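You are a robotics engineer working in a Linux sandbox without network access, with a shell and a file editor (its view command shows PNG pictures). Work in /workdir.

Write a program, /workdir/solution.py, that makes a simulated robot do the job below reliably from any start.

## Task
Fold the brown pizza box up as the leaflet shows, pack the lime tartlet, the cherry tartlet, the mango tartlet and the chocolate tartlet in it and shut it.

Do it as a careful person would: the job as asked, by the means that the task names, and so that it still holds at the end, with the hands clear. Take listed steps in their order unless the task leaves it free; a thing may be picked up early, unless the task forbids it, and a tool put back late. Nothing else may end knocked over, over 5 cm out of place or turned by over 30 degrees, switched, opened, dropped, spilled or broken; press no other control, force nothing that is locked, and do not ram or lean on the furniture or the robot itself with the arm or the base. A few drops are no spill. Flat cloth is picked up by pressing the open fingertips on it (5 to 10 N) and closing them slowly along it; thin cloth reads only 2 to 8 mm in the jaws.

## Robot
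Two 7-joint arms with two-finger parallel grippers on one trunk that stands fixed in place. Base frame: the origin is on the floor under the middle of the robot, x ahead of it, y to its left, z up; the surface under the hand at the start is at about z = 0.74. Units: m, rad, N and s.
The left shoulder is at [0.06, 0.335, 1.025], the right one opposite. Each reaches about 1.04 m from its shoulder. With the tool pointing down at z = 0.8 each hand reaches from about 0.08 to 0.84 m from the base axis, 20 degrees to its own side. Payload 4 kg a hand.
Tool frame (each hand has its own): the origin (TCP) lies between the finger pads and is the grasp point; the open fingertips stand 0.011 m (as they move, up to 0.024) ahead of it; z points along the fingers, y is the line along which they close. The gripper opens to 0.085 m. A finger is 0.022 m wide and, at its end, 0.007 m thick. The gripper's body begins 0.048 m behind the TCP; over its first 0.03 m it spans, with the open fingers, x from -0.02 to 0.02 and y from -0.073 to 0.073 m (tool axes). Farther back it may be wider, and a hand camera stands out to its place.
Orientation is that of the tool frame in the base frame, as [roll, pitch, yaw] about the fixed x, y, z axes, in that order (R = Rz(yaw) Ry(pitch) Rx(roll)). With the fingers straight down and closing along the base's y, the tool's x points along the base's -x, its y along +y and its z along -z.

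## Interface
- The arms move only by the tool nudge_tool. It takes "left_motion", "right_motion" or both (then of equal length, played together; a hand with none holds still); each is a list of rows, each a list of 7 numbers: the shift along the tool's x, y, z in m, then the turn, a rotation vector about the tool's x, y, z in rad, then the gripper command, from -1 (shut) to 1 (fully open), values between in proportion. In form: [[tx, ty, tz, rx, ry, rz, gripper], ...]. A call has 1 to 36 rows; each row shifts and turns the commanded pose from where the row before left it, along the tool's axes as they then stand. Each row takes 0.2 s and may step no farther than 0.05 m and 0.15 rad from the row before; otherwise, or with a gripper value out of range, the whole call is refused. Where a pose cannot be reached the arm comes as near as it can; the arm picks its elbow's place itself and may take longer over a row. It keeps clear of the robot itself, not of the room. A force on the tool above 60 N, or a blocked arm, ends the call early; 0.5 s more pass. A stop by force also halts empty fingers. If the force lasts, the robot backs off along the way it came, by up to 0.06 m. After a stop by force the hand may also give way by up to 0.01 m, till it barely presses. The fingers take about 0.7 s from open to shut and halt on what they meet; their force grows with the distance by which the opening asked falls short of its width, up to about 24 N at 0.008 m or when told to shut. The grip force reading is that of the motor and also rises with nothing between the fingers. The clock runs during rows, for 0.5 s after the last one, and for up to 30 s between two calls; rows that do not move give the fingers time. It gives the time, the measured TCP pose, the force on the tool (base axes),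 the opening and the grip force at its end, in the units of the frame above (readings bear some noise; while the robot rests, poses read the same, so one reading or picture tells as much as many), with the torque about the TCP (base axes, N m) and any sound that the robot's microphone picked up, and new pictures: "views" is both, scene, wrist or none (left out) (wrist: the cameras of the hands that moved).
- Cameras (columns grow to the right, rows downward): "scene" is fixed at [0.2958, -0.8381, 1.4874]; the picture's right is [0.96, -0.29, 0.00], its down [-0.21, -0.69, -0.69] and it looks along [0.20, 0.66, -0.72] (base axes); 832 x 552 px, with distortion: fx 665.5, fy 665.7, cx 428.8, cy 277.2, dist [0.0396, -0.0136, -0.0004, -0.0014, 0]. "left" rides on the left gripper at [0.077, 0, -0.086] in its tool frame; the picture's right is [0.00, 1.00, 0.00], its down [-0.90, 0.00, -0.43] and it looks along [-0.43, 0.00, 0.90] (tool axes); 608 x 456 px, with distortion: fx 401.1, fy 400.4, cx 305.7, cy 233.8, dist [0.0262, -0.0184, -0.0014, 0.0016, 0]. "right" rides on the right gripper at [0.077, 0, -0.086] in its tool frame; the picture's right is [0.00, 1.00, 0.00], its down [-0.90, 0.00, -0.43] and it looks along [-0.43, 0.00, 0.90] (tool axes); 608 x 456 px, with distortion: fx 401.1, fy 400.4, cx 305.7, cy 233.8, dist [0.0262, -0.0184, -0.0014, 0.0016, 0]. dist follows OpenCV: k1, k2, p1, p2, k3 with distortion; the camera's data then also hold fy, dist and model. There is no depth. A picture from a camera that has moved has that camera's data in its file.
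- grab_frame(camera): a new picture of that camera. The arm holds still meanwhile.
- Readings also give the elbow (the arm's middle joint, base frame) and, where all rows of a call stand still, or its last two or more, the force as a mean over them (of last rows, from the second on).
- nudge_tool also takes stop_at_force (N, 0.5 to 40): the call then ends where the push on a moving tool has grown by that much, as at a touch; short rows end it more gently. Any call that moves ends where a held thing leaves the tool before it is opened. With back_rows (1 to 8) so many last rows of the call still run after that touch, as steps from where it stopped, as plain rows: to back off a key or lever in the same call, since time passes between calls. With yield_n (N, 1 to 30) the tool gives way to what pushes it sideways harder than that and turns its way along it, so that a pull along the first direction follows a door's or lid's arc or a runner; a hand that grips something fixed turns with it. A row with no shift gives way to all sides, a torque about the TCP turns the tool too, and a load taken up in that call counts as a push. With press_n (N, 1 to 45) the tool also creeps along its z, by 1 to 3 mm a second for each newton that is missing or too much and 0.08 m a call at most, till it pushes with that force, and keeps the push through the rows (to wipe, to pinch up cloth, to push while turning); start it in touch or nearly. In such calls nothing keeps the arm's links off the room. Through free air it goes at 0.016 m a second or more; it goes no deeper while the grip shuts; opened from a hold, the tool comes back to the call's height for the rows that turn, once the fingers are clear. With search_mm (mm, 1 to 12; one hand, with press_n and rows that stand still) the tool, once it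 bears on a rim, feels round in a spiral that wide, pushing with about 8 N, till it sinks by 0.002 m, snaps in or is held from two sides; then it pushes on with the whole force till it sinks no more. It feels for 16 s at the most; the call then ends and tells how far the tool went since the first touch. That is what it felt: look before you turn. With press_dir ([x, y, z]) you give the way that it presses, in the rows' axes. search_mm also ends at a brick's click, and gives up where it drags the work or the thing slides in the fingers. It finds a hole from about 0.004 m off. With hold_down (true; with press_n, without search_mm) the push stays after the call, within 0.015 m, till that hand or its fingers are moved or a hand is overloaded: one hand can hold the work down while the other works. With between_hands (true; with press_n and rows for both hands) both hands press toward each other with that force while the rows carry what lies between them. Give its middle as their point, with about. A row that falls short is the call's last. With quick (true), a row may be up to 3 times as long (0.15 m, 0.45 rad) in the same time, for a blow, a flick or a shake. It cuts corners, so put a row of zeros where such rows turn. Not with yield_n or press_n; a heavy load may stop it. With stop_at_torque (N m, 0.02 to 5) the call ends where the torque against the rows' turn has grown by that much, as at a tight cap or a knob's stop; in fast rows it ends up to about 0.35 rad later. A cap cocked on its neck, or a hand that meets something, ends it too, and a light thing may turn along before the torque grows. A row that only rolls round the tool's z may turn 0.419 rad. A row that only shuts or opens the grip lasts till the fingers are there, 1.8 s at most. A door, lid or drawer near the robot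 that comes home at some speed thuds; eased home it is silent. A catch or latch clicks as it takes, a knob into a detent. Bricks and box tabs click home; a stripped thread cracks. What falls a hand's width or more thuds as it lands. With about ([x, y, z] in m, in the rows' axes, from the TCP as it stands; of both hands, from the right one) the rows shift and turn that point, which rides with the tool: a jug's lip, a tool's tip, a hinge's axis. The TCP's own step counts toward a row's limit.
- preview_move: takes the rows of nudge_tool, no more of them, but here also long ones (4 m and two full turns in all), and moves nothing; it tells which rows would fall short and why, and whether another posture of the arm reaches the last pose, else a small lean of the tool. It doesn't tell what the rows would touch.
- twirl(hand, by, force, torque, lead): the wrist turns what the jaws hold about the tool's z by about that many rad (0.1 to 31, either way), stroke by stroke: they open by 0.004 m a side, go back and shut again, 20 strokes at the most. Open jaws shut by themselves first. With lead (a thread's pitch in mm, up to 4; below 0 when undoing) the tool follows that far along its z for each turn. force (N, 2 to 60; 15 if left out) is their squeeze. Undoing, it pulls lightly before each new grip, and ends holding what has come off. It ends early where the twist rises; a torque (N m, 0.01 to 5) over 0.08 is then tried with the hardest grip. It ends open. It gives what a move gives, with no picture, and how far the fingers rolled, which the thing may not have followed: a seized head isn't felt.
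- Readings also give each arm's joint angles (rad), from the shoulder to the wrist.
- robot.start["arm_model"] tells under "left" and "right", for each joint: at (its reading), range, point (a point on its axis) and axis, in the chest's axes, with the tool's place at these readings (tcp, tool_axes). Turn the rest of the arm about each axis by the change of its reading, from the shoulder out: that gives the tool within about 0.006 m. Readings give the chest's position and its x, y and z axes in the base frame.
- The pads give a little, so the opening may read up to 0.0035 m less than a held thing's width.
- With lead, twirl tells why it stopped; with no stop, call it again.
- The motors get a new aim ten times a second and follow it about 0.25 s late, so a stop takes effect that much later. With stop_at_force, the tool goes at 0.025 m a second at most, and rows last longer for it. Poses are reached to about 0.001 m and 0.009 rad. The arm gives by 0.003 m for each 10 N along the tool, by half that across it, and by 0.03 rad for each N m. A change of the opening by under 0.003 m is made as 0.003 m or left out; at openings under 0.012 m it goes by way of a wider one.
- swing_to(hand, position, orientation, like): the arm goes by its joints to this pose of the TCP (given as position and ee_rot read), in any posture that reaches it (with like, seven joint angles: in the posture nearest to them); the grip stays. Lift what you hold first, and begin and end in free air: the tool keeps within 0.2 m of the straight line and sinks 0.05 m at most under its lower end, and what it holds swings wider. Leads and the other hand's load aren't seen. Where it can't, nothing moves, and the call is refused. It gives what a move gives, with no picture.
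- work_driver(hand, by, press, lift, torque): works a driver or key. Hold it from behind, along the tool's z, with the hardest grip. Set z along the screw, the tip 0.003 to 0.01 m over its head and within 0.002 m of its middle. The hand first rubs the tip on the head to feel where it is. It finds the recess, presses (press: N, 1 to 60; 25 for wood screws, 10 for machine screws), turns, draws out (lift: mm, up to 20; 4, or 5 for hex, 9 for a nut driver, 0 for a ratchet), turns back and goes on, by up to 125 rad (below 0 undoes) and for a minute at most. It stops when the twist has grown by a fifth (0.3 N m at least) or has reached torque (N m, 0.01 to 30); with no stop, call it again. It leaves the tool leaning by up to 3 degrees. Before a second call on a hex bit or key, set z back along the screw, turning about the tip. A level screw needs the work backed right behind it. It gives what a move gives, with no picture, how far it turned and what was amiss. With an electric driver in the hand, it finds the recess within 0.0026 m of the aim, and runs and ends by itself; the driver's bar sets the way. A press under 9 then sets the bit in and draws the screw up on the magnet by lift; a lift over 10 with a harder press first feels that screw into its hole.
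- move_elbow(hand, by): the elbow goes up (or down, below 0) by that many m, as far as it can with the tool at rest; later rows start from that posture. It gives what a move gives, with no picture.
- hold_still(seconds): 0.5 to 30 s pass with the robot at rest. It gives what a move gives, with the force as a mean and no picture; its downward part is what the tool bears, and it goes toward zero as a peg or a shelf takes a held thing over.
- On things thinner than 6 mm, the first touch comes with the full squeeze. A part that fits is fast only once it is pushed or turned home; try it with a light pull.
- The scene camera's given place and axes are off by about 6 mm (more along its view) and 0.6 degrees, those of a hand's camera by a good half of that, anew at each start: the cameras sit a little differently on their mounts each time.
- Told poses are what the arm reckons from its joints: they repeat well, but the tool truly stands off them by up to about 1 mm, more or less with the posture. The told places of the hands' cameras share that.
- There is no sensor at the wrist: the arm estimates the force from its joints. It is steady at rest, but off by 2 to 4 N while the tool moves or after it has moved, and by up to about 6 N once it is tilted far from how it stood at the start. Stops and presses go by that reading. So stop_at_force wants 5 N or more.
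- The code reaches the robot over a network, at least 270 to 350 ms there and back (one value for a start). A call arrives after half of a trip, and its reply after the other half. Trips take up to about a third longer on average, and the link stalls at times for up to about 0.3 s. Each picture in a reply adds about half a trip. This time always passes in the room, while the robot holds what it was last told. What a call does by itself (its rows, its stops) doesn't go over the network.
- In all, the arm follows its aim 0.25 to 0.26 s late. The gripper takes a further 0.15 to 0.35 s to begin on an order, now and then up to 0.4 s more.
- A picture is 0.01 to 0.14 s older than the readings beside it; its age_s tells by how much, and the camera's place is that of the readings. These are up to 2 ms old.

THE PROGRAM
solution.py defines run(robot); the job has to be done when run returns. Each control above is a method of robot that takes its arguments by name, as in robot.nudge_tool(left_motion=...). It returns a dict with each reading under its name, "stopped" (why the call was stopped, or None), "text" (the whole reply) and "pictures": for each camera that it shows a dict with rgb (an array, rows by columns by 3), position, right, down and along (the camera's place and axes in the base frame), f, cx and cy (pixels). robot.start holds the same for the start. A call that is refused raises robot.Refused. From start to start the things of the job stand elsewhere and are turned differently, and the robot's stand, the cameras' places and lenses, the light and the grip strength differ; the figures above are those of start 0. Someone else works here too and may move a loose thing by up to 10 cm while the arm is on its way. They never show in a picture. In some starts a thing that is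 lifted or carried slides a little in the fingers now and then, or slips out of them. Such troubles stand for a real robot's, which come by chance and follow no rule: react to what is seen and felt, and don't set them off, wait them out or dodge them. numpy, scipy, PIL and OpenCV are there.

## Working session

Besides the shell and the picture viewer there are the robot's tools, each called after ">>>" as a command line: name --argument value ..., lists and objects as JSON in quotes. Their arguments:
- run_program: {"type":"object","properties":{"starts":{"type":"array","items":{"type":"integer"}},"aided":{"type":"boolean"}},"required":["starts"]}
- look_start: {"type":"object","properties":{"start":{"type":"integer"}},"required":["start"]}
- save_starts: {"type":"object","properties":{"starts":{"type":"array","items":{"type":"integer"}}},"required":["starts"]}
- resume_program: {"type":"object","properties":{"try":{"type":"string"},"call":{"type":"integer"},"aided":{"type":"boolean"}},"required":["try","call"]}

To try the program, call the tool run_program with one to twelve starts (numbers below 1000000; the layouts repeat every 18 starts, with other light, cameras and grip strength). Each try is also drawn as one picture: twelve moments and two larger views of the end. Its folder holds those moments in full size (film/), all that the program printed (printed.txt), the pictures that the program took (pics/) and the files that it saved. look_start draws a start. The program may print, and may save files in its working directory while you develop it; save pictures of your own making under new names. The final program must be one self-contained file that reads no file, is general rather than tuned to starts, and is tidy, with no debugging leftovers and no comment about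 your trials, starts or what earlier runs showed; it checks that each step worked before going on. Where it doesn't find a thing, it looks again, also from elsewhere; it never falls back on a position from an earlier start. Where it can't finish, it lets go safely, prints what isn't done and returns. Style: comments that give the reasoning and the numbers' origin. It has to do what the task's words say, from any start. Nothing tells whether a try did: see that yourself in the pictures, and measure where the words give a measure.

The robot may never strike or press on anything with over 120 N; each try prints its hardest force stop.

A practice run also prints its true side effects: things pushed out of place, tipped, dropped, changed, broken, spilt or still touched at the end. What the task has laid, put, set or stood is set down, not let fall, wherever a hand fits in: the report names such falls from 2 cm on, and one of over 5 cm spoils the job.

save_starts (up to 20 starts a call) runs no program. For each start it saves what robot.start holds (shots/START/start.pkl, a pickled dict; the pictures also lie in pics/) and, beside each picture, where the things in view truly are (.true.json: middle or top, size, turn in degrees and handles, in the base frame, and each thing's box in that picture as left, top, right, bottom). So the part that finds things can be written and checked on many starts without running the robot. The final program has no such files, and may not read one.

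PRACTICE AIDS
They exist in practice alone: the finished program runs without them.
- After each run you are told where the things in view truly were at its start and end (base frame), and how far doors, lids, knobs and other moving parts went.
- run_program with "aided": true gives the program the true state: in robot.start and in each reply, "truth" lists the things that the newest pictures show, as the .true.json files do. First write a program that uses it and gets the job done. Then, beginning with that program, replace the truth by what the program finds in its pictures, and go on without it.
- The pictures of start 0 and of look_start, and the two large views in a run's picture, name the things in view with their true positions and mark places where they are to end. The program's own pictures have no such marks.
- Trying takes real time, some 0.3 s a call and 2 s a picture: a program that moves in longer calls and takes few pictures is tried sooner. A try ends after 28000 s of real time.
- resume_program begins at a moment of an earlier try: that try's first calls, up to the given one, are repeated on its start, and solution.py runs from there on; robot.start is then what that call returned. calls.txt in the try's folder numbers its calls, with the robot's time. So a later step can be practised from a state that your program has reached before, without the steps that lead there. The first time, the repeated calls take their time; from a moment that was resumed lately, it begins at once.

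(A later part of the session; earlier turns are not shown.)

```bash
cd /workdir; cat src/p6.py
```

```text
# --------------------------------------------------------------------------- the job

# Where a finger comes down beside the blank to take hold of an edge (box frame).
BITE_SPOTS = vec((-153, 0, 0), (153, 0, 0), (-141, 243, 0), (141, 243, 0), (0, -209, 0), (0, 376, 0))
# Where the tartlets go: room for the fingers all round, and for the wings and the flap along the walls.
SLOTS = [vec(36, 40, CARD), vec(-36, 40, CARD), vec(36, -34, CARD), vec(-36, -34, CARD)]
SAG = 15                # a held tartlet can slide this far down before its rim leaves the fingertips
# Places of the fingertips (x, y to the hand's own side, z) from which the cameras look outward for tartlets.
LOOKOUTS = [(600, 330, 350), (600, 150, 330), (440, 420, 330), (440, 150, 330)]

# How the creases stand when a step has worked (first), and when it has broken off and the card has sprung back.
FRONT_STATES = [{'front': 89.5, 'top': 80, 'inner': 99,
                 **dict.fromkeys(['near side', 'far side', 'near front ear', 'far front ear'], 89)},
                {'front': 52, 'top': 40, 'inner': 63}, {'top': 0, 'inner': 0}]
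RAISED_STATES = [{'back': 43, 'lid': 15}, {'back': 30, 'lid': 37}, {'back': 8, 'lid': 10}]
SHUT_STATES = [{'back': 89, 'lid': 91,
                **dict.fromkeys(['flap', 'near wing', 'far wing', 'near back ear', 'far back ear'], 89)},
               {'back': 51, 'lid': 55, 'flap': 66}, {'back': 43, 'lid': 15, 'flap': 66}]
SHUT = 169              # from this slope on the flap is behind the wall; a lid that doesn't hold springs back to 105


class Job:
    """The steps of the job. Each one starts from a fresh look and ends with one that checks it."""

    def __init__(self, robot):
        self.arms = Arms(robot)
        self.mounts = {hand: np.zeros(6) for hand in HANDS}
        self.box = self.table = None
        self.front = self.rear = None       # the hands on the front wall's side and on the lid's side
        self.tartlets = {}                  # where each was last seen or set down, in the room
        self.sighted = set()                # those that have been seen since they were last asked for
        self.fallen = set()                 # those that slipped out and have to be set down properly
        self.bias = np.zeros(3)             # from where the box is seen to where it is felt
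        self.extra = dict.fromkeys(PANELS, 0)       # how much farther a crease has to be folded on another try

    # ------------------------------------------------------------------ seeing

    def shoot(self, paths):
        """Moves, comes to rest and takes a picture with each hand that moved."""
        self.arms.travel(paths, views='wrist')
        pictures = [Picture(self.arms.reply['pictures'][hand], self.mounts[hand], self.arms.gap[hand] < 5)
                    for hand in paths]
        for found in map(find_tartlets, pictures):
            self.tartlets.update(found)
            self.sighted.update(found)
        return pictures

    def headroom(self):
        return max(self.box.height() + 40, 110)

    def rise(self, hand):
        """A waypoint straight above the hand that clears the box."""
        tip, along = self.arms.tip(hand), self.arms.measured(hand)[1][:, 2] @ self.arms.frame.axes
        return Way(self.arms.nearest(hand, vec(*tip[:2], max(tip[2], self.headroom())), along))

    def shoot_box(self, higher=0):
        """One camera above the tray and one above the lid, each looking toward its end of the box.

        When the lid stands up, the front hand stays outside and tilts to look in, which shows the whole floor.
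        """
        self.arms.frame = upright = Frame(hand=self.box.frame.hand)
        standing = self.headroom() > 150
        views = (((-130, 240, 0.55), (207, 320, 0)) if standing else ((-62, 230, 0), (262, 230, 0)))
        paths = {}
        for hand, camera, (y, z, tilt) in zip((self.front, self.rear), (Y, -Y), views):
            tip, along = upright.from_room(self.box.frame.to_room((0, y, z + higher))), -Z + tilt * Y
            paths[hand] = [self.rise(hand), Way(self.arms.nearest(hand, tip, along), along, camera, 0)]
        return self.shoot(paths)

    def look(self, creases=(), guesses=({},)):
        """Finds the box anew and measures the named creases.

        Each guess holds angles that a step may have left; the one that suits the pictures best is taken.
        """
        folds = [{**self.box.folds, **guess} for guess in guesses]
        frame = self.box.frame
        # A good fit finds 0.8 of the outline and a wrong one 0.4; glare and things beside the box lie between.
        for higher, enough in ((0, 0.7), (50, 0.6), (0, 0.5)):
            boxes = [Box(frame, guess) for guess in folds]
            self.box = max(boxes, key=Box.height)
            pictures = self.shoot_box(higher)
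            box = max((climb(pictures, box) for box in boxes), key=lambda result: result[1])[0]
            for name in creases:
                box = scan(pictures, box, name)
            box, share = refine(pictures, box, creases)
            # A box that has moved far is looked at again from right above its new place.
            if share > enough and np.linalg.norm(box.frame.origin - frame.origin) < 30:
                self.box, self.arms.frame = box, box.frame.shifted(self.bias)
                return
            frame = box.frame
        raise Trouble('the box does not look as it should')

    def look_out(self, names):
        """Looks around from one place after another until the named tartlets have been seen."""
        self.arms.frame, pictures = ROOM, []
        self.sighted -= set(names)
        for x, y, z in LOOKOUTS:
            pictures += self.shoot({hand: [self.rise(hand), Way(vec(x, side * y, z), -Z, -side * Y, 0)]
                                    for hand, side in zip(HANDS, (1, -1))})
            if self.sighted.issuperset(names):
                return pictures
        pictures += self.shoot_box()
        if not self.sighted.issuperset(names):
            raise Trouble('not in sight: the %s tartlet' % min(set(names) - self.sighted))
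        return pictures

    def survey(self):
        """Finds the blank, the tartlets, the table's edge and the leaflet, and calibrates the hand cameras."""
        self.arms.frame, paths = ROOM, {}
        for hand, side in zip(HANDS, (1, -1)):
            paths[hand] = [Way(vec(420, side * 230, 350), -Z, -X, 0)]
            if np.abs(np.subtract(self.arms.reply[hand + '_joint angles'], POSTURE)).max() > 2:
                self.arms.swing(hand, paths[hand][0].tip)
        first = self.shoot(paths)
        self.box = search_blank(first)
        self.front, self.rear = HANDS[::-1] if self.box.frame.hand > 0 else HANDS
        # Between the two views each hand makes a quarter turn, which tells its camera's offset from the box's.
        second = self.shoot_box()
        for mount in self.mounts.values():
            mount[:] = 0
        self.box, share = refine(first + second, refine(first + second, self.box)[0], calibrate=True)
        if share < 0.6:
            raise Trouble('the blank was not found')
        around = self.look_out([name for name in FILLINGS if name not in self.tartlets])
        self.table = Table(second + around, self.box, self.tartlets)

    # ------------------------------------------------------------------ handling a tartlet

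    def grasp_for(self, name, hand, lean):
        """The fingers' direction and the camera's side for taking a tartlet where it stands (room frame).

        The hand leans by `lean` toward the robot, or as its reach demands, and turns if a finger would have no room.
        """
        place, walls = self.tartlets[name], rim(self.box)[0][0]
        walls = walls[(walls[:, 2] > 6) & (walls[:, 2] < 120), :2]
        others = [spot[:2] for other, spot in self.tartlets.items() if other != name]

        def room(camera):
            fingers = place[:2] + np.outer([-41, 41], np.cross(Z, camera)[:2])
            return min([20, *(np.linalg.norm(fingers - spot, axis=1).min() - 27 for spot in others),
                        np.linalg.norm(fingers[:, None] - walls, axis=2).min(initial=20)])

        side = 1 if hand == 'left' else -1
        camera = max((turned(Z, side * yaw) @ -X for yaw in (0, 30, -30, 60, 90)), key=room)
        leaning = [-Z * cosd(angle) - camera * sind(angle)
                   for angle in sorted(range(-15, 36, 5), key=lambda angle: abs(angle - lean))]
        return min(leaning, key=lambda along: sum(np.linalg.norm(self.arms.overreach(hand, place + height * Z, along))
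                                                  for height in (5, 65))), camera

    @staticmethod
    def grip_offset(along):
        """From a tartlet's foot to the fingertips that hold it by the rim, 4 mm clear of the ground."""
        return RIM * Z + along * (RIM - 4 - 11 * np.hypot(*along[:2])) / -along[2]

    def pick(self, name, hand, lean=0):
        """Takes a tartlet by its rim; returns the fingers' direction."""
        arms = self.arms
        arms.frame, other = ROOM, HANDS[hand == 'left']
        arms.travel({other: [self.rise(other), Way(vec(430, 430 if other == 'left' else -430, 260), -Z, -X)]})
        for _ in range(4):
            place, (along, camera) = self.tartlets[name], self.grasp_for(name, hand, lean)
            offset = self.grip_offset(along)
            ways = [Way(place + offset + 60 * Z, along, camera, 85)]
            if np.linalg.norm(arms.tip(hand) - ways[0].tip) > 40:
                over = arms.nearest(hand, place + offset + self.headroom() * Z, along)
                ways = [self.rise(hand), Way(over, along, camera, 85)] + ways
            # It may have been moved while the hand was on its way, so the last look is from right above it.
            seen = find_tartlets(self.shoot({hand: ways})[0]).get(name)
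            if seen is None:
                arms.move({hand: [self.rise(hand)]})
                self.look_out([name])
                raise Trouble('the %s tartlet was not where it had been' % name)
            if np.linalg.norm(seen - place) < 15:
                break
        arms.move({hand: [Way(seen + offset + 48 * Z, gap=70, rows=3)]})
        arms.move({hand: [Way(seen + offset + self.ground(seen) * Z)]}, stop_at_force=8)
        # The fluted rim is 51 to 53 mm across and the grip grows by 2.6 N a mm, while 7 N leave a dent.
        # The jaws chatter on the soft pastry if they creep up to it, so each try is one clean step.
        for gap in (51, 50, 49, 48, 47):
            with suppress(Trouble):         # the first touch is at times taken for a lost grip
                arms.move({hand: [Way(gap=60, rows=4), Way(gap=gap, rows=4)]})
            arms.wait(0.8)
            if self.gripping(hand, 1.5):
                return along, camera
        self.let_go(name, hand)
        raise Trouble('the %s tartlet is not in the fingers' % name)

    def gripping(self, hand, force=1.0):
        return 45 < self.arms.opening(hand) < 56 and self.arms.reply[hand + '_grip_force'] >= force

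    def ground(self, place):
        """The height of what lies under a place: card or the table."""
        x, y, _ = self.box.frame.from_room(place)
        flat = self.box.folds['back'] < 10
        return CARD if abs(x) < 91 and -97 < y < (323 if flat else 97) else 0

    def carry(self, name, hand, grasp, route):
        """Carries the held tartlet's foot along (room place, fingers' direction) pairs and sets it down."""
        arms, (along, camera) = self.arms, grasp
        route = [(vec(*self.tartlets[name][:2], route[0][0][2]), along)] + route
        ways = [Way(place + self.grip_offset(direction), direction, camera, rows=2) for place, direction in route]
        try:
            try:
                arms.move({hand: ways[:-1]}, step=25)
            except Trouble:
                # One that has only slid in the fingers is set down and taken anew, but not on top of a wall.
                if not self.gripping(hand) or arms.tip(hand)[2] < ways[-2].tip[2] - 10:
                    raise
                arms.move({hand: ways[-2:-1]}, step=25)
            with suppress(Trouble):     # one that has slid touches down early
                arms.move({hand: [ways[-1], Way()]}, stop_at_force=8)
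            if not self.gripping(hand):
                raise Trouble('the %s tartlet slipped out' % name)
            if arms.tip(hand)[2] > ways[-1].tip[2] + SAG + 5:
                arms.move({hand: ways[-2::-1]}, step=25)
                raise Trouble('something stands where the %s tartlet is to go' % name)
        except Trouble:
            self.fallen.add(name)
            raise
        finally:
            # Also after a stop: a tartlet that is still held is lowered until it stands, never let fall.
            self.let_go(name, hand)

    def let_go(self, name, hand):
        arms = self.arms
        offset = self.grip_offset(arms.measured(hand)[1][:, 2])
        place = (arms.tip(hand) - offset) * vec(1, 1, 0)
        down = place + offset + self.ground(place) * Z
        if self.gripping(hand) and arms.tip(hand)[2] > down[2] + 3:
            with suppress(Trouble):
                arms.move({hand: [Way(down)]}, stop_at_force=6)
        self.tartlets[name] = place
        with suppress(Trouble):
            arms.move({hand: [Way(gap=63, rows=4)]})
        arms.move({hand: [Way(gap=63), Way(arms.tip(hand) + 10 * Z, rows=2), Way(arms.tip(hand) + 65 * Z)]})

    def carry_height(self, name, places):
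        """A tartlet goes just above the table, so that a slip does no harm, unless another is in the way."""
        line = np.vstack([np.linspace(start[:2], end[:2], 30) for start, end in zip(places, places[1:])])
        near = any(np.linalg.norm(line - spot[:2], axis=1).min() < 82
                   for other, spot in self.tartlets.items() if other != name)
        return SAG + (33 if near else 3)

    def make_room(self, frames, margin):
        """Sets aside any tartlet that the box, going through these places, or the fingers at its edges would hit."""
        pegs = [place + 8 * out for across in SIDES for place, out, _ in in_nooks(across)]
        outline = np.vstack([np.vstack([rim(Box(frame, self.box.folds))[0][0, ::3], frame.to_room(pegs)])[:, :2]
                             for frame in frames])
        spots = frames[-1].to_room(BITE_SPOTS)[:, :2]

        def clearance(places):
            """Beyond the tartlet's radius of 27 mm, the card gets 5 mm and a finger 21."""
            places = places[..., :2]
            return np.minimum(KDTree(outline).query(places)[0] - 32, KDTree(spots).query(places)[0] - 48)

        for name in FILLINGS:
            if clearance(self.tartlets[name]) >= margin:
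                continue
            hand = 'left' if self.tartlets[name][1] > 0 else 'right'
            self.arms.frame = ROOM
            free = GRID[::3, ::3][mean_over(self.table.top, 0, 45)[::3, ::3] > 0.98]
            free = free[(clearance(free) > margin + 15) & (np.abs(free[:, 1]) < 540)]
< truncated lines 265-487 >
...nd_ear(across, end, -42)
            arms.move({pusher: [Way(start.tip + 70 * Z), start]
                       + [around_ear(across, end, a) for a in [*range(-30, top, 10), top]]})
            arms.wait(4)
            # On the way back the peg must not slide outward along the ear: that would drag the side open.
            back = [around_ear(across, end, a) for a in range(top - 10, 104, -10)]
            clear = back[-1].tip + 27 * end * Y
            arms.move({pusher: back + [Way(clear, rows=4), Way(clear + 70 * Z)]})
        self.leave()
        self.look([*names.values(), 'near side', 'far side'], [dict.fromkeys(names.values(), 83)])
        if min(self.box.folds[name] for name in names.values()) < 60:
            raise Trouble('an ear still stands out')

    def fold_front(self):
        """Raises the front wall and, without letting go, rolls the inner wall over the ears until its tabs click."""
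        arms, pusher, holder = self.arms, self.front, self.rear
        fold, hold = Fold((0, -96.6), -Y, 91.4, Y, 3), holding((0, 80), 0.6 * Y, vec(0, -4, -36))

        def roll(holder_push, *ways):
            """Moves the pusher while the holder goes over to a new force (along y and z) that answers its push."""
            rows = sum(way.rows for way in ways)
            arms.move({pusher: list(ways), holder: [Way(push=vec(0, *holder_push), rows=rows)]})

        if self.box.folds['front'] > 80 and self.box.folds['inner'] > 80:
            self.box.folds.update(FRONT_STATES[0])
            return
        if self.box.folds['inner'] < 25:
            self.push_up(pusher, fold, self.start_fold('front', fold, pusher, holder, hold, squeeze=13, rise=44), 97, 0)
            roll((-3, -38), *[over_front(a, 36) for a in (30, 40, 50, 60, 70)])
            roll((0, -38), over_front(80, 35), over_front(90, 33), over_front(100, 33))
        else:
            # A wall that has sprung back is curled already: push it upright and ride over its top.
            self.approach({holder: hold[0] + hold[1],
                           pusher: [Way(vec(0, -165, 100), -Z, Y, 0), Way(vec(0, -165, 32))]})
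            roll((-3, -38), Way(vec(0, -109, 36), push=4 * Y, rows=8),
                 Way(vec(0, -107, 47), push=vec(0, 5, -2), rows=4), Way(vec(0, -98, 49), push=vec(0, 5, -9), rows=4),
                 Way(vec(0, -70, 45), push=vec(0, 3, -8), rows=5))
        roll((0, -38), over_front(110, 33), over_front(120, 34), over_front(130, 35))
        # The holder bears down harder as the tabs scrape over the floor, which takes up to 27 N.
        roll((5, -46), over_front(140, 36), over_front(148, 37), over_front(155, 38))
        roll((12, -50), over_front(160, 38, (-14, -1)), over_front(165, 38, (-22, 0), 3))
        roll((18, -50), over_front(170, 38, (-27, 1), 3), over_front(175, 38, (-30, 2), 3),
             over_front(180, 38, (-30, 0), 4))
        # Now the inner wall lies against the ears, which tells where the box is more exactly than the cameras.
        wall = arms.tip(pusher)[1] - 11
        if wall < -100 or arms.force(pusher)[1] > -12:
            raise Trouble('the front wall has slipped from under the finger')
        felt = arms.frame.to_room((0, wall + 89.8, 0))
        # Turned to a flat side, the fingers widen above the wall and press its top, which drives the tabs home.
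        roll((7, -40), at_foot(wall, 0, 12, (-14, 2), 4),
             *[at_foot(wall, turn, 12, (-14, 0)) for turn in range(15, 91, 15)])
        roll((6, -36), at_foot(wall, 90, 6, (-13, -12), 4), at_foot(wall, 90, 5, (-13, -36), 8), Way(rows=2))
        roll((0, -30), at_foot(wall + 1, 90, 8, rows=5), at_foot(wall + 15, 90, 12), at_foot(wall + 25, 90, 70))
        self.leave()
        self.look((), FRONT_STATES)
        if self.box.folds['front'] < 80 or self.box.folds['inner'] < 80:
            raise Trouble('the front wall did not lock')
        self.bias = np.clip(self.box.frame.from_room(felt)[1], -4, 4) * Y
        arms.frame = self.box.frame.shifted(self.bias)

    # ------------------------------------------------------------------ the lid

    def raise_lid(self):
        """Folds the back wall up; it springs back to about 45 degrees and leaves the lid standing open."""
        arms, hand, holder, flap = self.arms, self.rear, self.front, self.box.folds['flap']
        # The holder stands well inside, or the tray would tip over its front edge, and leans away from the lid.
        hold = holding((0, -35), -0.58 * Y, -25 * Z, Y)
        toward_robot = max(0, self.box.frame.pose[0] - 530) / WRIST * X

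        def by_flap(slope, radius=14, gap=0, pull=3):
            radial, (along, inward) = lid_axes(slope + flap)[0], lid_axes(slope)
            return Way(lid_point(slope / 2, slope / 2, 182.9) + radius * radial, toward_robot - radial, -X, gap,
                       pull * along + 1.2 * min(1, slope / 25) * inward)

        def under(slope, off=0):
            way = on_lid(slope / 2, slope / 2, 184.2, 48, 0)
            return Way(lid_point(slope / 2, slope / 2, 184.2) - MID * lid_axes(slope)[1] + 20 * way.along
                       - 12.5 * vec(0, -cosd(48), sind(48)) + off * Y, way.along, -X, 0)

        if self.box.slope() < 18:
            # Lifted by its flap and set back, the lid stays high enough for a finger to get under it.
            self.approach({holder: hold[0], hand: [by_flap(0, 100, 26, 0), by_flap(0, 45, 26, 0)]})
            arms.move({holder: hold[1], hand: [by_flap(0, 14, 26, 0), Way(gap=0, rows=6)]})
            arms.move({hand: [by_flap(slope) for slope in (0, 1, *range(4, 65, 4))]})
            arms.wait(4)
            arms.move({hand: [by_flap(slope, pull=0) for slope in range(60, 23, -4)]
                       + [Way(gap=26, rows=5), by_flap(24, 55, 26, 0)]})
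        else:
            self.approach({holder: hold[0] + hold[1], hand: [Way(vec(0, 380, self.headroom() + 20), -Z, -X, 0)]})
        start = under(16, 45)
        # The back wall's crease is the stiffer one, so it only folds if the finger pushes close to it.
        arms.move({hand: [Way(start.tip + 70 * Z, start.along, -X, 0), start]
                   + [under(slope) for slope in range(16, 41, 6)]
                   + [on_lid(*at) for at in ((23, 25, 162, 50), (28, 32, 160, 58), (30, 32, 160, 65), (31, 32, 110, 65),
                                             (33, 30, 60, 63), (38, 30, 45, 57))]}, step=20)
        arms.move({hand: [on_lid(back, 30, 45, np.interp(back, [40, 90], [57, 20])) for back in range(45, 91, 5)]
                   + [on_lid(90, 35, 45, 20, 6, 0.4, 3)]}, step=20)
        arms.wait(6)
        arms.move({hand: [on_lid(back, np.interp(back, [45, 90], [15, 30]), 45, np.interp(back, [52, 102], [57, 20]), 0)
                          for back in range(90, 44, -5)]}, step=20)
        tip = arms.tip(hand)
        arms.move({hand: [Way(tip + vec(0, 100, 40)), Way(tip + vec(0, 190, 140))],
                   holder: [Way(arms.tip(holder) + 3 * Z, rows=2), Way(arms.tip(holder) + 100 * Z)]})
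        self.look(['back', 'lid'], RAISED_STATES)
        if self.box.slope() < 45:
            raise Trouble('the back wall is not up')

    def shut(self):
        """One hand brings the lid over; the other backs the box, and is then a shoehorn for the flap."""
        arms, hand, other = self.arms, self.rear, self.front
        if self.box.slope() >= SHUT:
            return
        start = on_lid(44, 16, 45, 57, 0)
        # The tartlets fill the floor, so the box isn't held down but backed by its front wall.
        self.approach({other: [at_front(-112, 90, 45), at_front(-112, 36, 45), at_front(-97.9, 36, 45, Y, 4)],
                       hand: [Way(vec(0, 360, 260), -Z - 0.5 * Y, -X, 0),
                              Way(start.tip + vec(0, 170, 90), start.along)]})
        arms.move({hand: [Way(start.tip + vec(0, 100, 40)), start]
                   + [on_lid(back, np.interp(back, [50, 90], [19, 30]), 45, np.interp(back, [50, 90], [57, 20]))
                      for back in range(50, 91, 5)]}, step=20)
        # Sliding forward on the lid keeps the back wall upright and gains the leverage for the flap.
        arms.move({hand: [on_lid(90, lid, np.interp(lid, [39, 69], [45, 80]), np.interp(lid, [39, 69], [20, 40]),
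                                 drag=0.3) for lid in (*range(33, 70, 3), 71)]})
        # The flap's edge now hangs 25 mm above the wall and 12 mm outside it. The peg folds it in and stands on the
        # wall with its side 4 mm inside, so that the edge can only slide down into the box.
        arms.move({other: [at_front(-104, 38, 45, rows=2), at_front(-114, 56, 8), at_front(-85, 48, 8, 4 * Y, 10),
                           at_front(-85, 46, 8, vec(0, 4, -8), 4)]})
        down = [on_lid(90, lid, 80, 40, force, 0.2, 2) for lid, force in zip(range(73, 86, 3), (6, 9, 10, 10, 8))]
        arms.move({hand: down + [Way(rows=2)]})
        if arms.tip(hand)[2] > down[-1].tip[2] + 5:
            raise Trouble('the flap does not go in')
        # The shoehorn draws out, and presses the lid home near its front edge.
        arms.move({other: [at_front(-88, 50, 8, rows=3), at_front(-96, 62, 15), at_front(-90, 90, 25),
                           at_front(-55, 90, 25), at_front(-55, 72, 25), at_front(-55, 54, 25, -2 * Z, 8),
                           Way(rows=2)]})
        arms.move({hand: [Way(arms.tip(hand) + vec(0, 20, 30), rows=4), Way(vec(0, 180, 130))]})
        arms.wait(4)        # for the creases to set
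        arms.move({other: [at_front(-55, 62, 25, rows=5), at_front(-70, 130, 25)]})
        arms.wait(3)        # for a lid that doesn't hold to show it
        self.look(['lid'], SHUT_STATES)
        if self.box.slope() < SHUT:
            raise Trouble('the lid does not stay shut')

    # ------------------------------------------------------------------ packing

    def packed(self, name):
        """Whether a tartlet has been set on the box's floor, clear of the wings and the flap."""
        return name not in self.fallen and np.abs(self.box.frame.from_room(self.tartlets[name]) - 2 * Y)[:2].max() < 49

    def pack_one(self, name):
        """Takes a tartlet to a free slot: low beside the box, and then just high enough over a wall."""
        behind = self.box.frame.from_room(self.tartlets[name])[1] > 100
        hand = self.rear if behind else self.front
        # Beside the lid the hand has to lean by 15 degrees to keep its body clear of it.
        grasp = along, camera = self.pick(name, hand, 15 if behind else 0)
        beside = -Z * cosd(15) - camera * sind(15) if behind else along
        self.fallen.discard(name)
        frame = self.box.frame
        x, y, _ = start = frame.from_room(self.tartlets[name])
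        others = [frame.from_room(place) for other, place in self.tartlets.items() if other != name]
        inside = max(abs(x), abs(y)) < 90

        def merit(slot):
            """Room comes first. Then the slot on the tartlet's own side, so that it passes over no other."""
            room = min(66, *(np.linalg.norm(slot - place) for place in others))
            return room - (np.linalg.norm(slot - start) / 50 if inside else (slot[1] > 0) != behind)

        slot = max(SLOTS, key=merit)
        # From behind the lid the way leads round its near side, from elsewhere over the front wall.
        if inside:
            route = [start]
        elif behind:
            route = [vec(x, max(y, 300), 0), vec(-128, 300, 0)] if x > -112 else [start]
            route.append(vec(-128, slot[1], 0))
        else:
            route = [vec(x, min(y, -143), 0), vec(slot[0], -143, 0)]
        route, slot = [frame.to_room(place) for place in route], frame.to_room(slot)
        low = self.carry_height(name, [self.tartlets[name]] + route) * Z
        high = (SAG + (36 if inside else 50)) * Z       # the tartlets are 30 mm high and the walls 45
        self.carry(name, hand, grasp, [(route[0] + low, along), *[(place + low, beside) for place in route[1:]],
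                                       *[(route[-1] + high, beside)] * 2,
                                       (slot * vec(1, 1, 0) + high, along), (slot, along)])

    def pack(self):
        for name in FILLINGS:
            if not self.packed(name):
                self.pack_one(name)
                self.sighted.clear()
                self.look(['back', 'lid'])      # the open lid sinks a little as time goes by
        if len(self.sighted) < len(FILLINGS):
            self.look_out(set(FILLINGS) - self.sighted)
        if not all(map(self.packed, FILLINGS)):
            raise Trouble('a tartlet is not in the box')

    # ------------------------------------------------------------------ the whole

    def steps(self):
        """Each step's name, its work, and what to measure after a failed try (as `look` takes it)."""
        return [('find the things', self.survey, ()),
                ('slide the blank into reach', self.place_blank, ()),
                ('fold the near side', lambda: self.fold_side(-1), (['near side'],)),
                ('fold the far side', lambda: self.fold_side(1), (['far side'],)),
                ('fold the front ears', lambda: self.fold_ears(-1), (['near front ear', 'far front ear'],)),
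                ('fold the back ears', lambda: self.fold_ears(1), (['near back ear', 'far back ear'],)),
                ('lock the front wall', self.fold_front, (['front'], FRONT_STATES)),
                ('crease the near wing', lambda: self.fold_wing(-1), (['near wing'],)),
                ('crease the far wing', lambda: self.fold_wing(1), (['far wing'],)),
                ('crease the flap', self.fold_flap, (['flap'],)),
                ("slide the box back from the table's edge", self.leave_edge, ()),
                ('raise the back wall', self.raise_lid, (['back', 'lid'], RAISED_STATES)),
                ('pack the tartlets', self.pack, (['back', 'lid'],)),
                ('shut the lid', self.shut, (['lid'], SHUT_STATES))]

    def attempt(self, work, review, tries):
        """Does a step; after a failure the hands draw back, the box is looked at, and the step begins again."""
        for count in range(tries):
            try:
                if count:
                    self.arms.withdraw(130)
                    if self.table:
                        self.look(*review)
                work()
                return True
            except Trouble as trouble:
                print('  trouble:', trouble)
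        return False


def run(robot):
    job = Job(robot)
    steps = job.steps()
    for index, (_, work, review) in enumerate(steps):
        # Any of the four tartlets may be moved or slip, so packing gets more tries.
        if not job.attempt(work, review, 8 if work == job.pack else 4):
            with suppress(Trouble):
                job.arms.withdraw(150)
            print('Not done: ' + '; '.join(step[0] for step in steps[index:]) + '.')
            return
    print('Done: the box is folded, packed and shut.')
```

```bash
cd /workdir; cat src/p0.py src/p1.py src/p2.py src/p5.py
```

```text
"""Folds a pizza box from its flat blank, packs four tartlets in it and shuts it.

The hand cameras find the blank by fitting a model of its panels to its outline, and after each step
the same fit measures the creases. One hand holds the card down while the shut fingers of the other,
used as a peg, fold it. Card springs back, so each crease is folded past its place and held there for
a while. The lid's wings and flap need the table under them for that, so they are creased while the
lid still lies flat; they go in behind the walls as the lid comes down.

Lengths are in mm and angles in degrees, except where the robot is spoken to.
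"""
from contextlib import suppress

import cv2
import numpy as np
from scipy.spatial import KDTree
from scipy.spatial.transform import Rotation

X, Y, Z = np.eye(3)
TABLE_Z = 0.74          # m, from the task
HANDS = ('left', 'right')


class Trouble(Exception):
    """A step did not go as it should."""


# --------------------------------------------------------------------------- geometry

def vec(*values):
    return np.array(values, float)


def unit(v):
    return np.asarray(v, float) / np.linalg.norm(v)


def sind(angle):
    return np.sin(np.radians(angle))


def cosd(angle):
    return np.cos(np.radians(angle))


def turned(axis, angle):
    """Matrix of a turn by `angle` degrees about a unit axis."""
    return cv2.Rodrigues(np.asarray(axis, float) * np.radians(angle))[0]


def tool_axes(along, camera):
    """Tool frame whose fingers point `along` and whose camera stands out toward `camera`."""
    z = unit(along)
    x = unit(camera - z * (camera @ z))
    return np.column_stack([x, np.cross(z, x), z])


class Frame:
    """A frame that lies on the table top, in mm and degrees.

    With hand = -1 its y axis is mirrored, so that one set of paths serves for a lid on either side.
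    """

    def __init__(self, x=0.0, y=0.0, yaw=0.0, hand=1):
        self.pose, self.hand = vec(x, y, yaw), hand
        self.axes = turned(Z, yaw) @ np.diag([1, hand, 1])
        self.origin = vec(x, y, 0)

    def to_room(self, points):
        return np.asarray(points, float) @ self.axes.T + self.origin

    def from_room(self, points):
        return (np.asarray(points, float) - self.origin) @ self.axes

    def shifted(self, by):
        return Frame(*self.to_room(by)[:2], self.pose[2], self.hand)


ROOM = Frame()          # the base frame in mm, with z counted from the table top


def in_mm(position):
    """A position as the robot tells it, in the room frame."""
    return (np.asarray(position, float) - TABLE_Z * Z) * 1000


# --------------------------------------------------------------------------- the arms

SHOULDERS = {'left': vec(60, 335, 285), 'right': vec(60, -335, 285)}
WRIST = 333             # from the fingertips back to the wrist's middle
REACH = vec(255, 690)   # from shoulder to wrist; the elbow stops at 230, and the arm is straight at 735
POSTURE = [-0.5, 0.2, -0.9, 1.5, 0.1, 1.5, 2.7]     # elbow out; the last joint has room for a quarter turn


def tip_ahead(gap):
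    """How far the fingertips stand ahead of the TCP (mm): the fingers swing on a linkage."""
    return np.interp(gap, [0, 12, 25, 40, 55.6, 71, 85], [23.8, 24.4, 23.8, 22.3, 19.8, 15.8, 10.7])


class Way:
    """A waypoint of the fingertips; what is left out stays as it was.

    along: where the fingers point; camera: the side to which the hand camera stands out;
    push: the force (N) that the fingertips are to exert there; rows: least number of 0.2 s rows.
    """

    def __init__(self, tip=None, along=None, camera=None, gap=None, push=None, rows=1):
        self.tip, self.along, self.camera = tip, along, camera
        self.gap, self.push, self.rows = gap, push, rows


class Arms:
    """Moves both hands along waypoints that are given in `self.frame`."""

    def __init__(self, robot):
        self.robot, self.reply, self.frame = robot, robot.start, ROOM
        self.model = robot.start['arm_model']
        self.gap = {hand: self.opening(hand) for hand in HANDS}
        self.forget_aim()

    def forget_aim(self):
        """At the start, and after a call that ends early, the command is where the hands stand."""
        self.aim = {hand: self.measured(hand) for hand in HANDS}    # the pose last commanded
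        self.goal = dict(self.aim)                                  # the same without the allowance for a push
        self.push = {hand: np.zeros(3) for hand in HANDS}

    def call(self, control, **arguments):
        try:
            self.reply = control(**arguments)
        except self.robot.Refused as refusal:
            self.forget_aim()
            raise Trouble('a move was refused (%s)' % refusal) from refusal

    def measured(self, hand):
        return (in_mm(self.reply[hand + '_position']),
                Rotation.from_euler('xyz', self.reply[hand + '_ee_rot']).as_matrix())

    def opening(self, hand):
        return self.reply[hand + '_finger_gap'] * 1000

    def tip(self, hand):
        tcp, axes = self.measured(hand)
        return self.frame.from_room(tcp + axes[:, 2] * tip_ahead(self.opening(hand)))

    def force(self, hand):
        """The force that the hand exerts."""
        return -np.array(self.reply[hand + '_ft_force']) @ self.frame.axes

    def give(self, hand, force):
        """Shift (mm) and turn (rad) by which the arm yields to a force at the fingertips.

        Commanding that much beyond a contact makes the arm a spring that exerts the force. The joints
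        yield by 1 and 2 mrad per N m (shoulder and elbow, wrist); the rest is the task's 0.3 mm/N along
        the tool and half that across it.
        """
        model = self.model[hand]
        turn, shift, points, axes = np.eye(3), np.zeros(3), [], []
        for point, axis, at, now in zip(np.array(model['point']), np.array(model['axis']), model['at'],
                                        self.reply[hand + '_joint angles']):
            points.append(turn @ point + shift)
            axes.append(turn @ unit(axis))
            joint = turned(unit(axis), np.degrees(now - at))
            turn, shift = turn @ joint, shift + turn @ (point - joint @ point)
        tcp, along = turn @ model['tcp'] + shift, turn @ model['tool_axes'][2]
        jacobian = np.vstack([np.cross(axes, tcp - np.array(points)).T, np.transpose(axes)])
        moment = np.cross(along * tip_ahead(0) / 1000, force)
        yields = jacobian @ (vec(1, 1, 1, 1, 2, 2, 2) * 1e-3 * (jacobian.T @ np.r_[force, moment]))
        return yields[:3] * 1000 + 0.15 * (force + along * (along @ force)), yields[3:] + 0.015 * moment

    def plan(self, hand, ways, step):
        """The commanded pose and opening of each row."""
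        (tcp, axes), (goal, wanted), gap = self.aim[hand], self.goal[hand], self.gap[hand]
        tip, push, rows = goal + wanted[:, 2] * tip_ahead(gap), self.push[hand], []
        for way in ways:
            gap = gap if way.gap is None else way.gap
            if way.tip is not None:
                tip, push = self.frame.to_room(way.tip), np.zeros(3)
            if way.push is not None:
                push = self.frame.axes @ way.push
            wanted = tool_axes(wanted[:, 2] if way.along is None else self.frame.axes @ way.along,
                               wanted[:, 0] if way.camera is None else self.frame.axes @ way.camera)
            goal = tip - wanted[:, 2] * tip_ahead(gap)
            shift, turn = self.give(hand, push)
            end, end_axes = goal + shift, Rotation.from_rotvec(turn).as_matrix() @ wanted
            swing = Rotation.from_matrix(axes.T @ end_axes).as_rotvec()
            count = max(way.rows, int(np.ceil(max(np.linalg.norm(end - tcp) / step, np.linalg.norm(swing) / 0.14))))
            rows += [(tcp + (end - tcp) * part, axes @ Rotation.from_rotvec(swing * part).as_matrix(), gap)
                     for part in np.arange(1, count + 1) / count]
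            tcp, axes = end, end_axes
        self.goal[hand], self.push[hand] = (goal, wanted), push
        return rows

    def move(self, paths, step=30, **options):
        """Plays the waypoints of one hand or both, at no more than `step` mm a row."""
        plans = {hand: self.plan(hand, ways, step) for hand, ways in paths.items()}
        count = max(map(len, plans.values()))
        for first in range(0, count, 36):
            motions = {}
            for hand, plan in plans.items():
                rows = motions[hand + '_motion'] = []
                for index in range(first, min(first + 36, count)):
                    (tcp, axes), (end, end_axes, gap) = self.aim[hand], plan[min(index, len(plan) - 1)]
                    row = [*(end - tcp) @ axes / 1000, *Rotation.from_matrix(axes.T @ end_axes).as_rotvec(),
                           np.clip(gap / 42.5 - 1, -1, 1)]
                    rows.append([float(value) for value in row])
                    self.aim[hand], self.gap[hand] = (end, end_axes), gap
            self.call(self.robot.nudge_tool, **motions, **options)
            short = [hand for hand in plans if hand + ' hand out of reach' in self.reply['text']]
            if self.reply['stopped'] or short:
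                self.forget_aim()
                raise Trouble('a move ended early (%s)' % (self.reply['stopped'] or 'out of reach'))

    def travel(self, paths, **options):
        """A move through free air. Its end shows how far the command has crept from what was reckoned."""
        self.move({hand: ways + [Way()] for hand, ways in paths.items()}, step=45, **options)
        for hand in paths:
            # Only part of the miss is taken over, as the rest may be the joints' friction.
            tcp, axes = self.aim[hand]
            self.aim[hand] = (tcp + 0.6 * (self.measured(hand)[0] - tcp), axes)

    def wait(self, seconds):
        self.call(self.robot.hold_still, seconds=seconds)

    def swing(self, hand, tip):
        """Brings a hand, pointing down, to a place by its joints, in the posture that leaves its wrist free to turn."""
        self.call(self.robot.swing_to, hand=hand, position=list((tip + tip_ahead(0) * Z) / 1000 + TABLE_Z * Z),
                  orientation=[np.pi, 0, np.pi], like=POSTURE)
        self.forget_aim()

    def overreach(self, hand, tip, along=-Z):
        """By how much (a level vector) the wrist would stand too far from the shoulder, or too near."""
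        arm = self.frame.to_room(tip) - WRIST * unit(self.frame.axes @ along) - SHOULDERS[hand]
        level, limits = np.hypot(*arm[:2]), np.sqrt(np.maximum(REACH ** 2 - arm[2] ** 2, 0))
        return (level - np.clip(level, *limits)) * unit(arm * vec(1, 1, 0)) @ self.frame.axes

    def nearest(self, hand, tip, along=-Z):
        """The place nearest to `tip`, at its height, that the hand can reach."""
        return tip - self.overreach(hand, tip, along)

    def withdraw(self, height):
        """Draws both hands back along their fingers, the way they came, until they are that high."""
        paths = {}
        for hand in HANDS:
            tip, along = self.tip(hand), self.measured(hand)[1][:, 2] @ self.frame.axes
            back = np.clip((height - tip[2]) / max(-along[2], 0.1), 0, 150)
            paths[hand] = [Way(tip - min(back, 4) * along, rows=2), Way(self.nearest(hand, tip - back * along, along))]
        self.move(paths)


# --------------------------------------------------------------------------- paths of a finger on the card

# The shut fingers act as one peg. Its tip reaches 11 mm to the camera's side and the opposite one
# (the narrow sides), and 7 mm, higher up 12.5 mm, to the flat sides. Card yields at about 0.22 N m a
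# crease, bends back by 15 degrees without a trace, and keeps 0.6 of a fold that is held for 8 s.
CREASE_MOMENT = 220     # N mm
KEPT = 0.6


class Fold:
    """A flat panel that a narrow side of the peg folds up by its free edge."""

    def __init__(self, crease, out, length, camera, lift):
        self.crease, self.out, self.length = vec(*crease, MID), out, length
        self.camera, self.lift = camera, lift      # lift: the force (N) at the edge that folds the panel

    def radial(self, angle):
        return cosd(angle) * self.out + sind(angle) * Z

    def normal(self, angle):
        return -sind(angle) * self.out + cosd(angle) * Z

    def angle_at(self, rise):
        return np.degrees(np.arcsin(rise / self.length))

    def way(self, angle, push=None, rows=1, depth=0, lean=0, off=0):
        """The peg, leaning outward, against the panel at that angle, its tip `depth` past the edge."""
        along = -Z * cosd(lean) - self.out * sind(lean)
        edge = self.crease + self.length * self.radial(angle) - MID * self.normal(angle) + off * self.out
        corner = edge + depth * (along if angle + lean < 90 else -self.radial(angle))
        return Way(corner - 11 * self.normal(90 - lean), along, self.camera, 0, push, rows)

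    def angle_under(self, tip, lean):
        """The angle of the panel on which the leaning peg's corner rests."""
        arm = tip + 11 * self.normal(90 - lean) - self.crease
        return np.degrees(np.arctan2(arm[2], arm @ self.out) + MID / np.hypot(arm[2], arm @ self.out))


def holding(place, lean, push, camera=-X):
    """Waypoints above the card, and from there down onto it, for the hand that holds the box."""
    along = unit(-Z - lean)
    axes = tool_axes(along, camera)
    tip = vec(*place, CARD + 11 * abs(axes[2, 0]) + 5 * abs(axes[2, 1]))
    return [Way(vec(*place, 100), along, camera, 0), Way(tip + 8 * Z)], [Way(tip, rows=2), Way(push=push, rows=3)]


def in_nooks(across):
    """Two pegs that cage the flat blank; for each its place, its way out of that, and its push.

    One stands in the corner between a front ear and the inner wall, the other one in the notch between
    the opposite back ear and its wing. They press lightly on the table, so as not to ride over the card.
    """
    toward = unit(vec(-217 * across, 307, 0))
    return ((vec(99.3 * across, -157, 0), vec(0.7 * across, -0.7, 0), 2 * toward - 5 * Z),
            (vec(-118 * across, 150.3, 0), vec(-1.4 * across, 0.6, 0), -2 * toward - 5 * Z))


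# The same for pushing the folded box away from the robot, by its far side and its far wing.
INSIDE_FAR_WALLS = ((vec(79, -20, 12), -1.5 * X, 0 * Z), (vec(73, 243, 12), -1.5 * X, 0 * Z))


def around_ear(across, end, angle):
    """The upright peg on an ear's outer face, 36 mm from its crease and low down, where the side stays upright."""
    radial = cosd(angle) * end * Y - sind(angle) * across * X
    normal = -sind(angle) * end * Y - cosd(angle) * across * X
    peg = vec(11, 9, 0) * np.clip(4 * normal, -1, 1)
    return Way(vec(93 * across, 93.3 * end, 9) + 36 * radial - MID * normal - peg, -Z, -X, 0)


def over_front(angle, radius, push=None, rows=2):
    """The peg on the inner wall, `angle` from upright, as that rolls over the standing front wall.

    The two creases of the wall's top share the turn unevenly; `top` is the first one's measured part.
    """
    top = np.interp(angle, [0, 90, 130, 150, 165, 180], [0, 66, 88, 93, 85, 70])
    radial, normal = vec(0, sind(angle), cosd(angle)), vec(0, cosd(angle), -sind(angle))
    touch = vec(0, -96.6, 44.2) + 6.9 * vec(0, sind(top), cosd(top)) + radius * radial - MID * normal
    lean = np.interp(angle, [120, 160], [0, 0.1])
    push = CREASE_MOMENT / (radius + 3) * normal if push is None else vec(0, *push)
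    return Way(touch + vec(0, np.interp(angle, [70, 90], [-11, 11]), -11 * lean), -Z - lean * Y, Y, 0, push, rows)


def at_foot(wall, turn, height, push=(0, 0), rows=2):
    """The peg against the foot of the inner wall (at y = `wall`), turned from a narrow side (0) to a flat one (90)."""
    tip = vec(0, wall + 11 * cosd(turn) + 12.5 * sind(turn), height)
    return Way(tip, -Z - 0.12 * Y, turned(Z, turn) @ Y, 0, vec(0, *push), rows)


def lid_axes(slope):
    """Along the lid, and out of its inner face, when it has come that far from lying flat."""
    return vec(0, cosd(slope), sind(slope)), vec(0, -sind(slope), cosd(slope))


def lid_point(back, lid, distance):
    """A point on the lid's middle line and mid thickness, that far from its crease."""
    return vec(0, 96.8, MID) + 43 * lid_axes(back)[0] + distance * lid_axes(back + lid)[0]


def on_lid(back, lid, distance, lean, force=None, drag=0.0, rows=1):
    """The peg, leaning away from the box, with its tip against the lid's outer face."""
    along, inward = lid_axes(back + lid)
    if force is None:
        force = CREASE_MOMENT / (distance + np.interp(back, [80, 90], [30, 0]))
    # As the lid comes over, the touch wanders from the peg's bulge to its tip's far corner.
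    peg = np.interp(back + lid + lean - 90, [0, 35, 80, 100], [12.5, 7, 7, -7]) * vec(0, -cosd(lean), sind(lean))
    return Way(lid_point(back, lid, distance) - MID * inward - peg, vec(0, -sind(lean), -cosd(lean)), -X, 0,
               force * (inward + drag * along), rows)


def at_front(y, z, lean, push=None, rows=1):
    """The peg, leaning out over the front wall, with its corner that faces the box at (y, z)."""
    side, up = lid_axes(lean)
    return Way(vec(0, y, z) - 11 * side, -up, Y, 0, push, rows)
```

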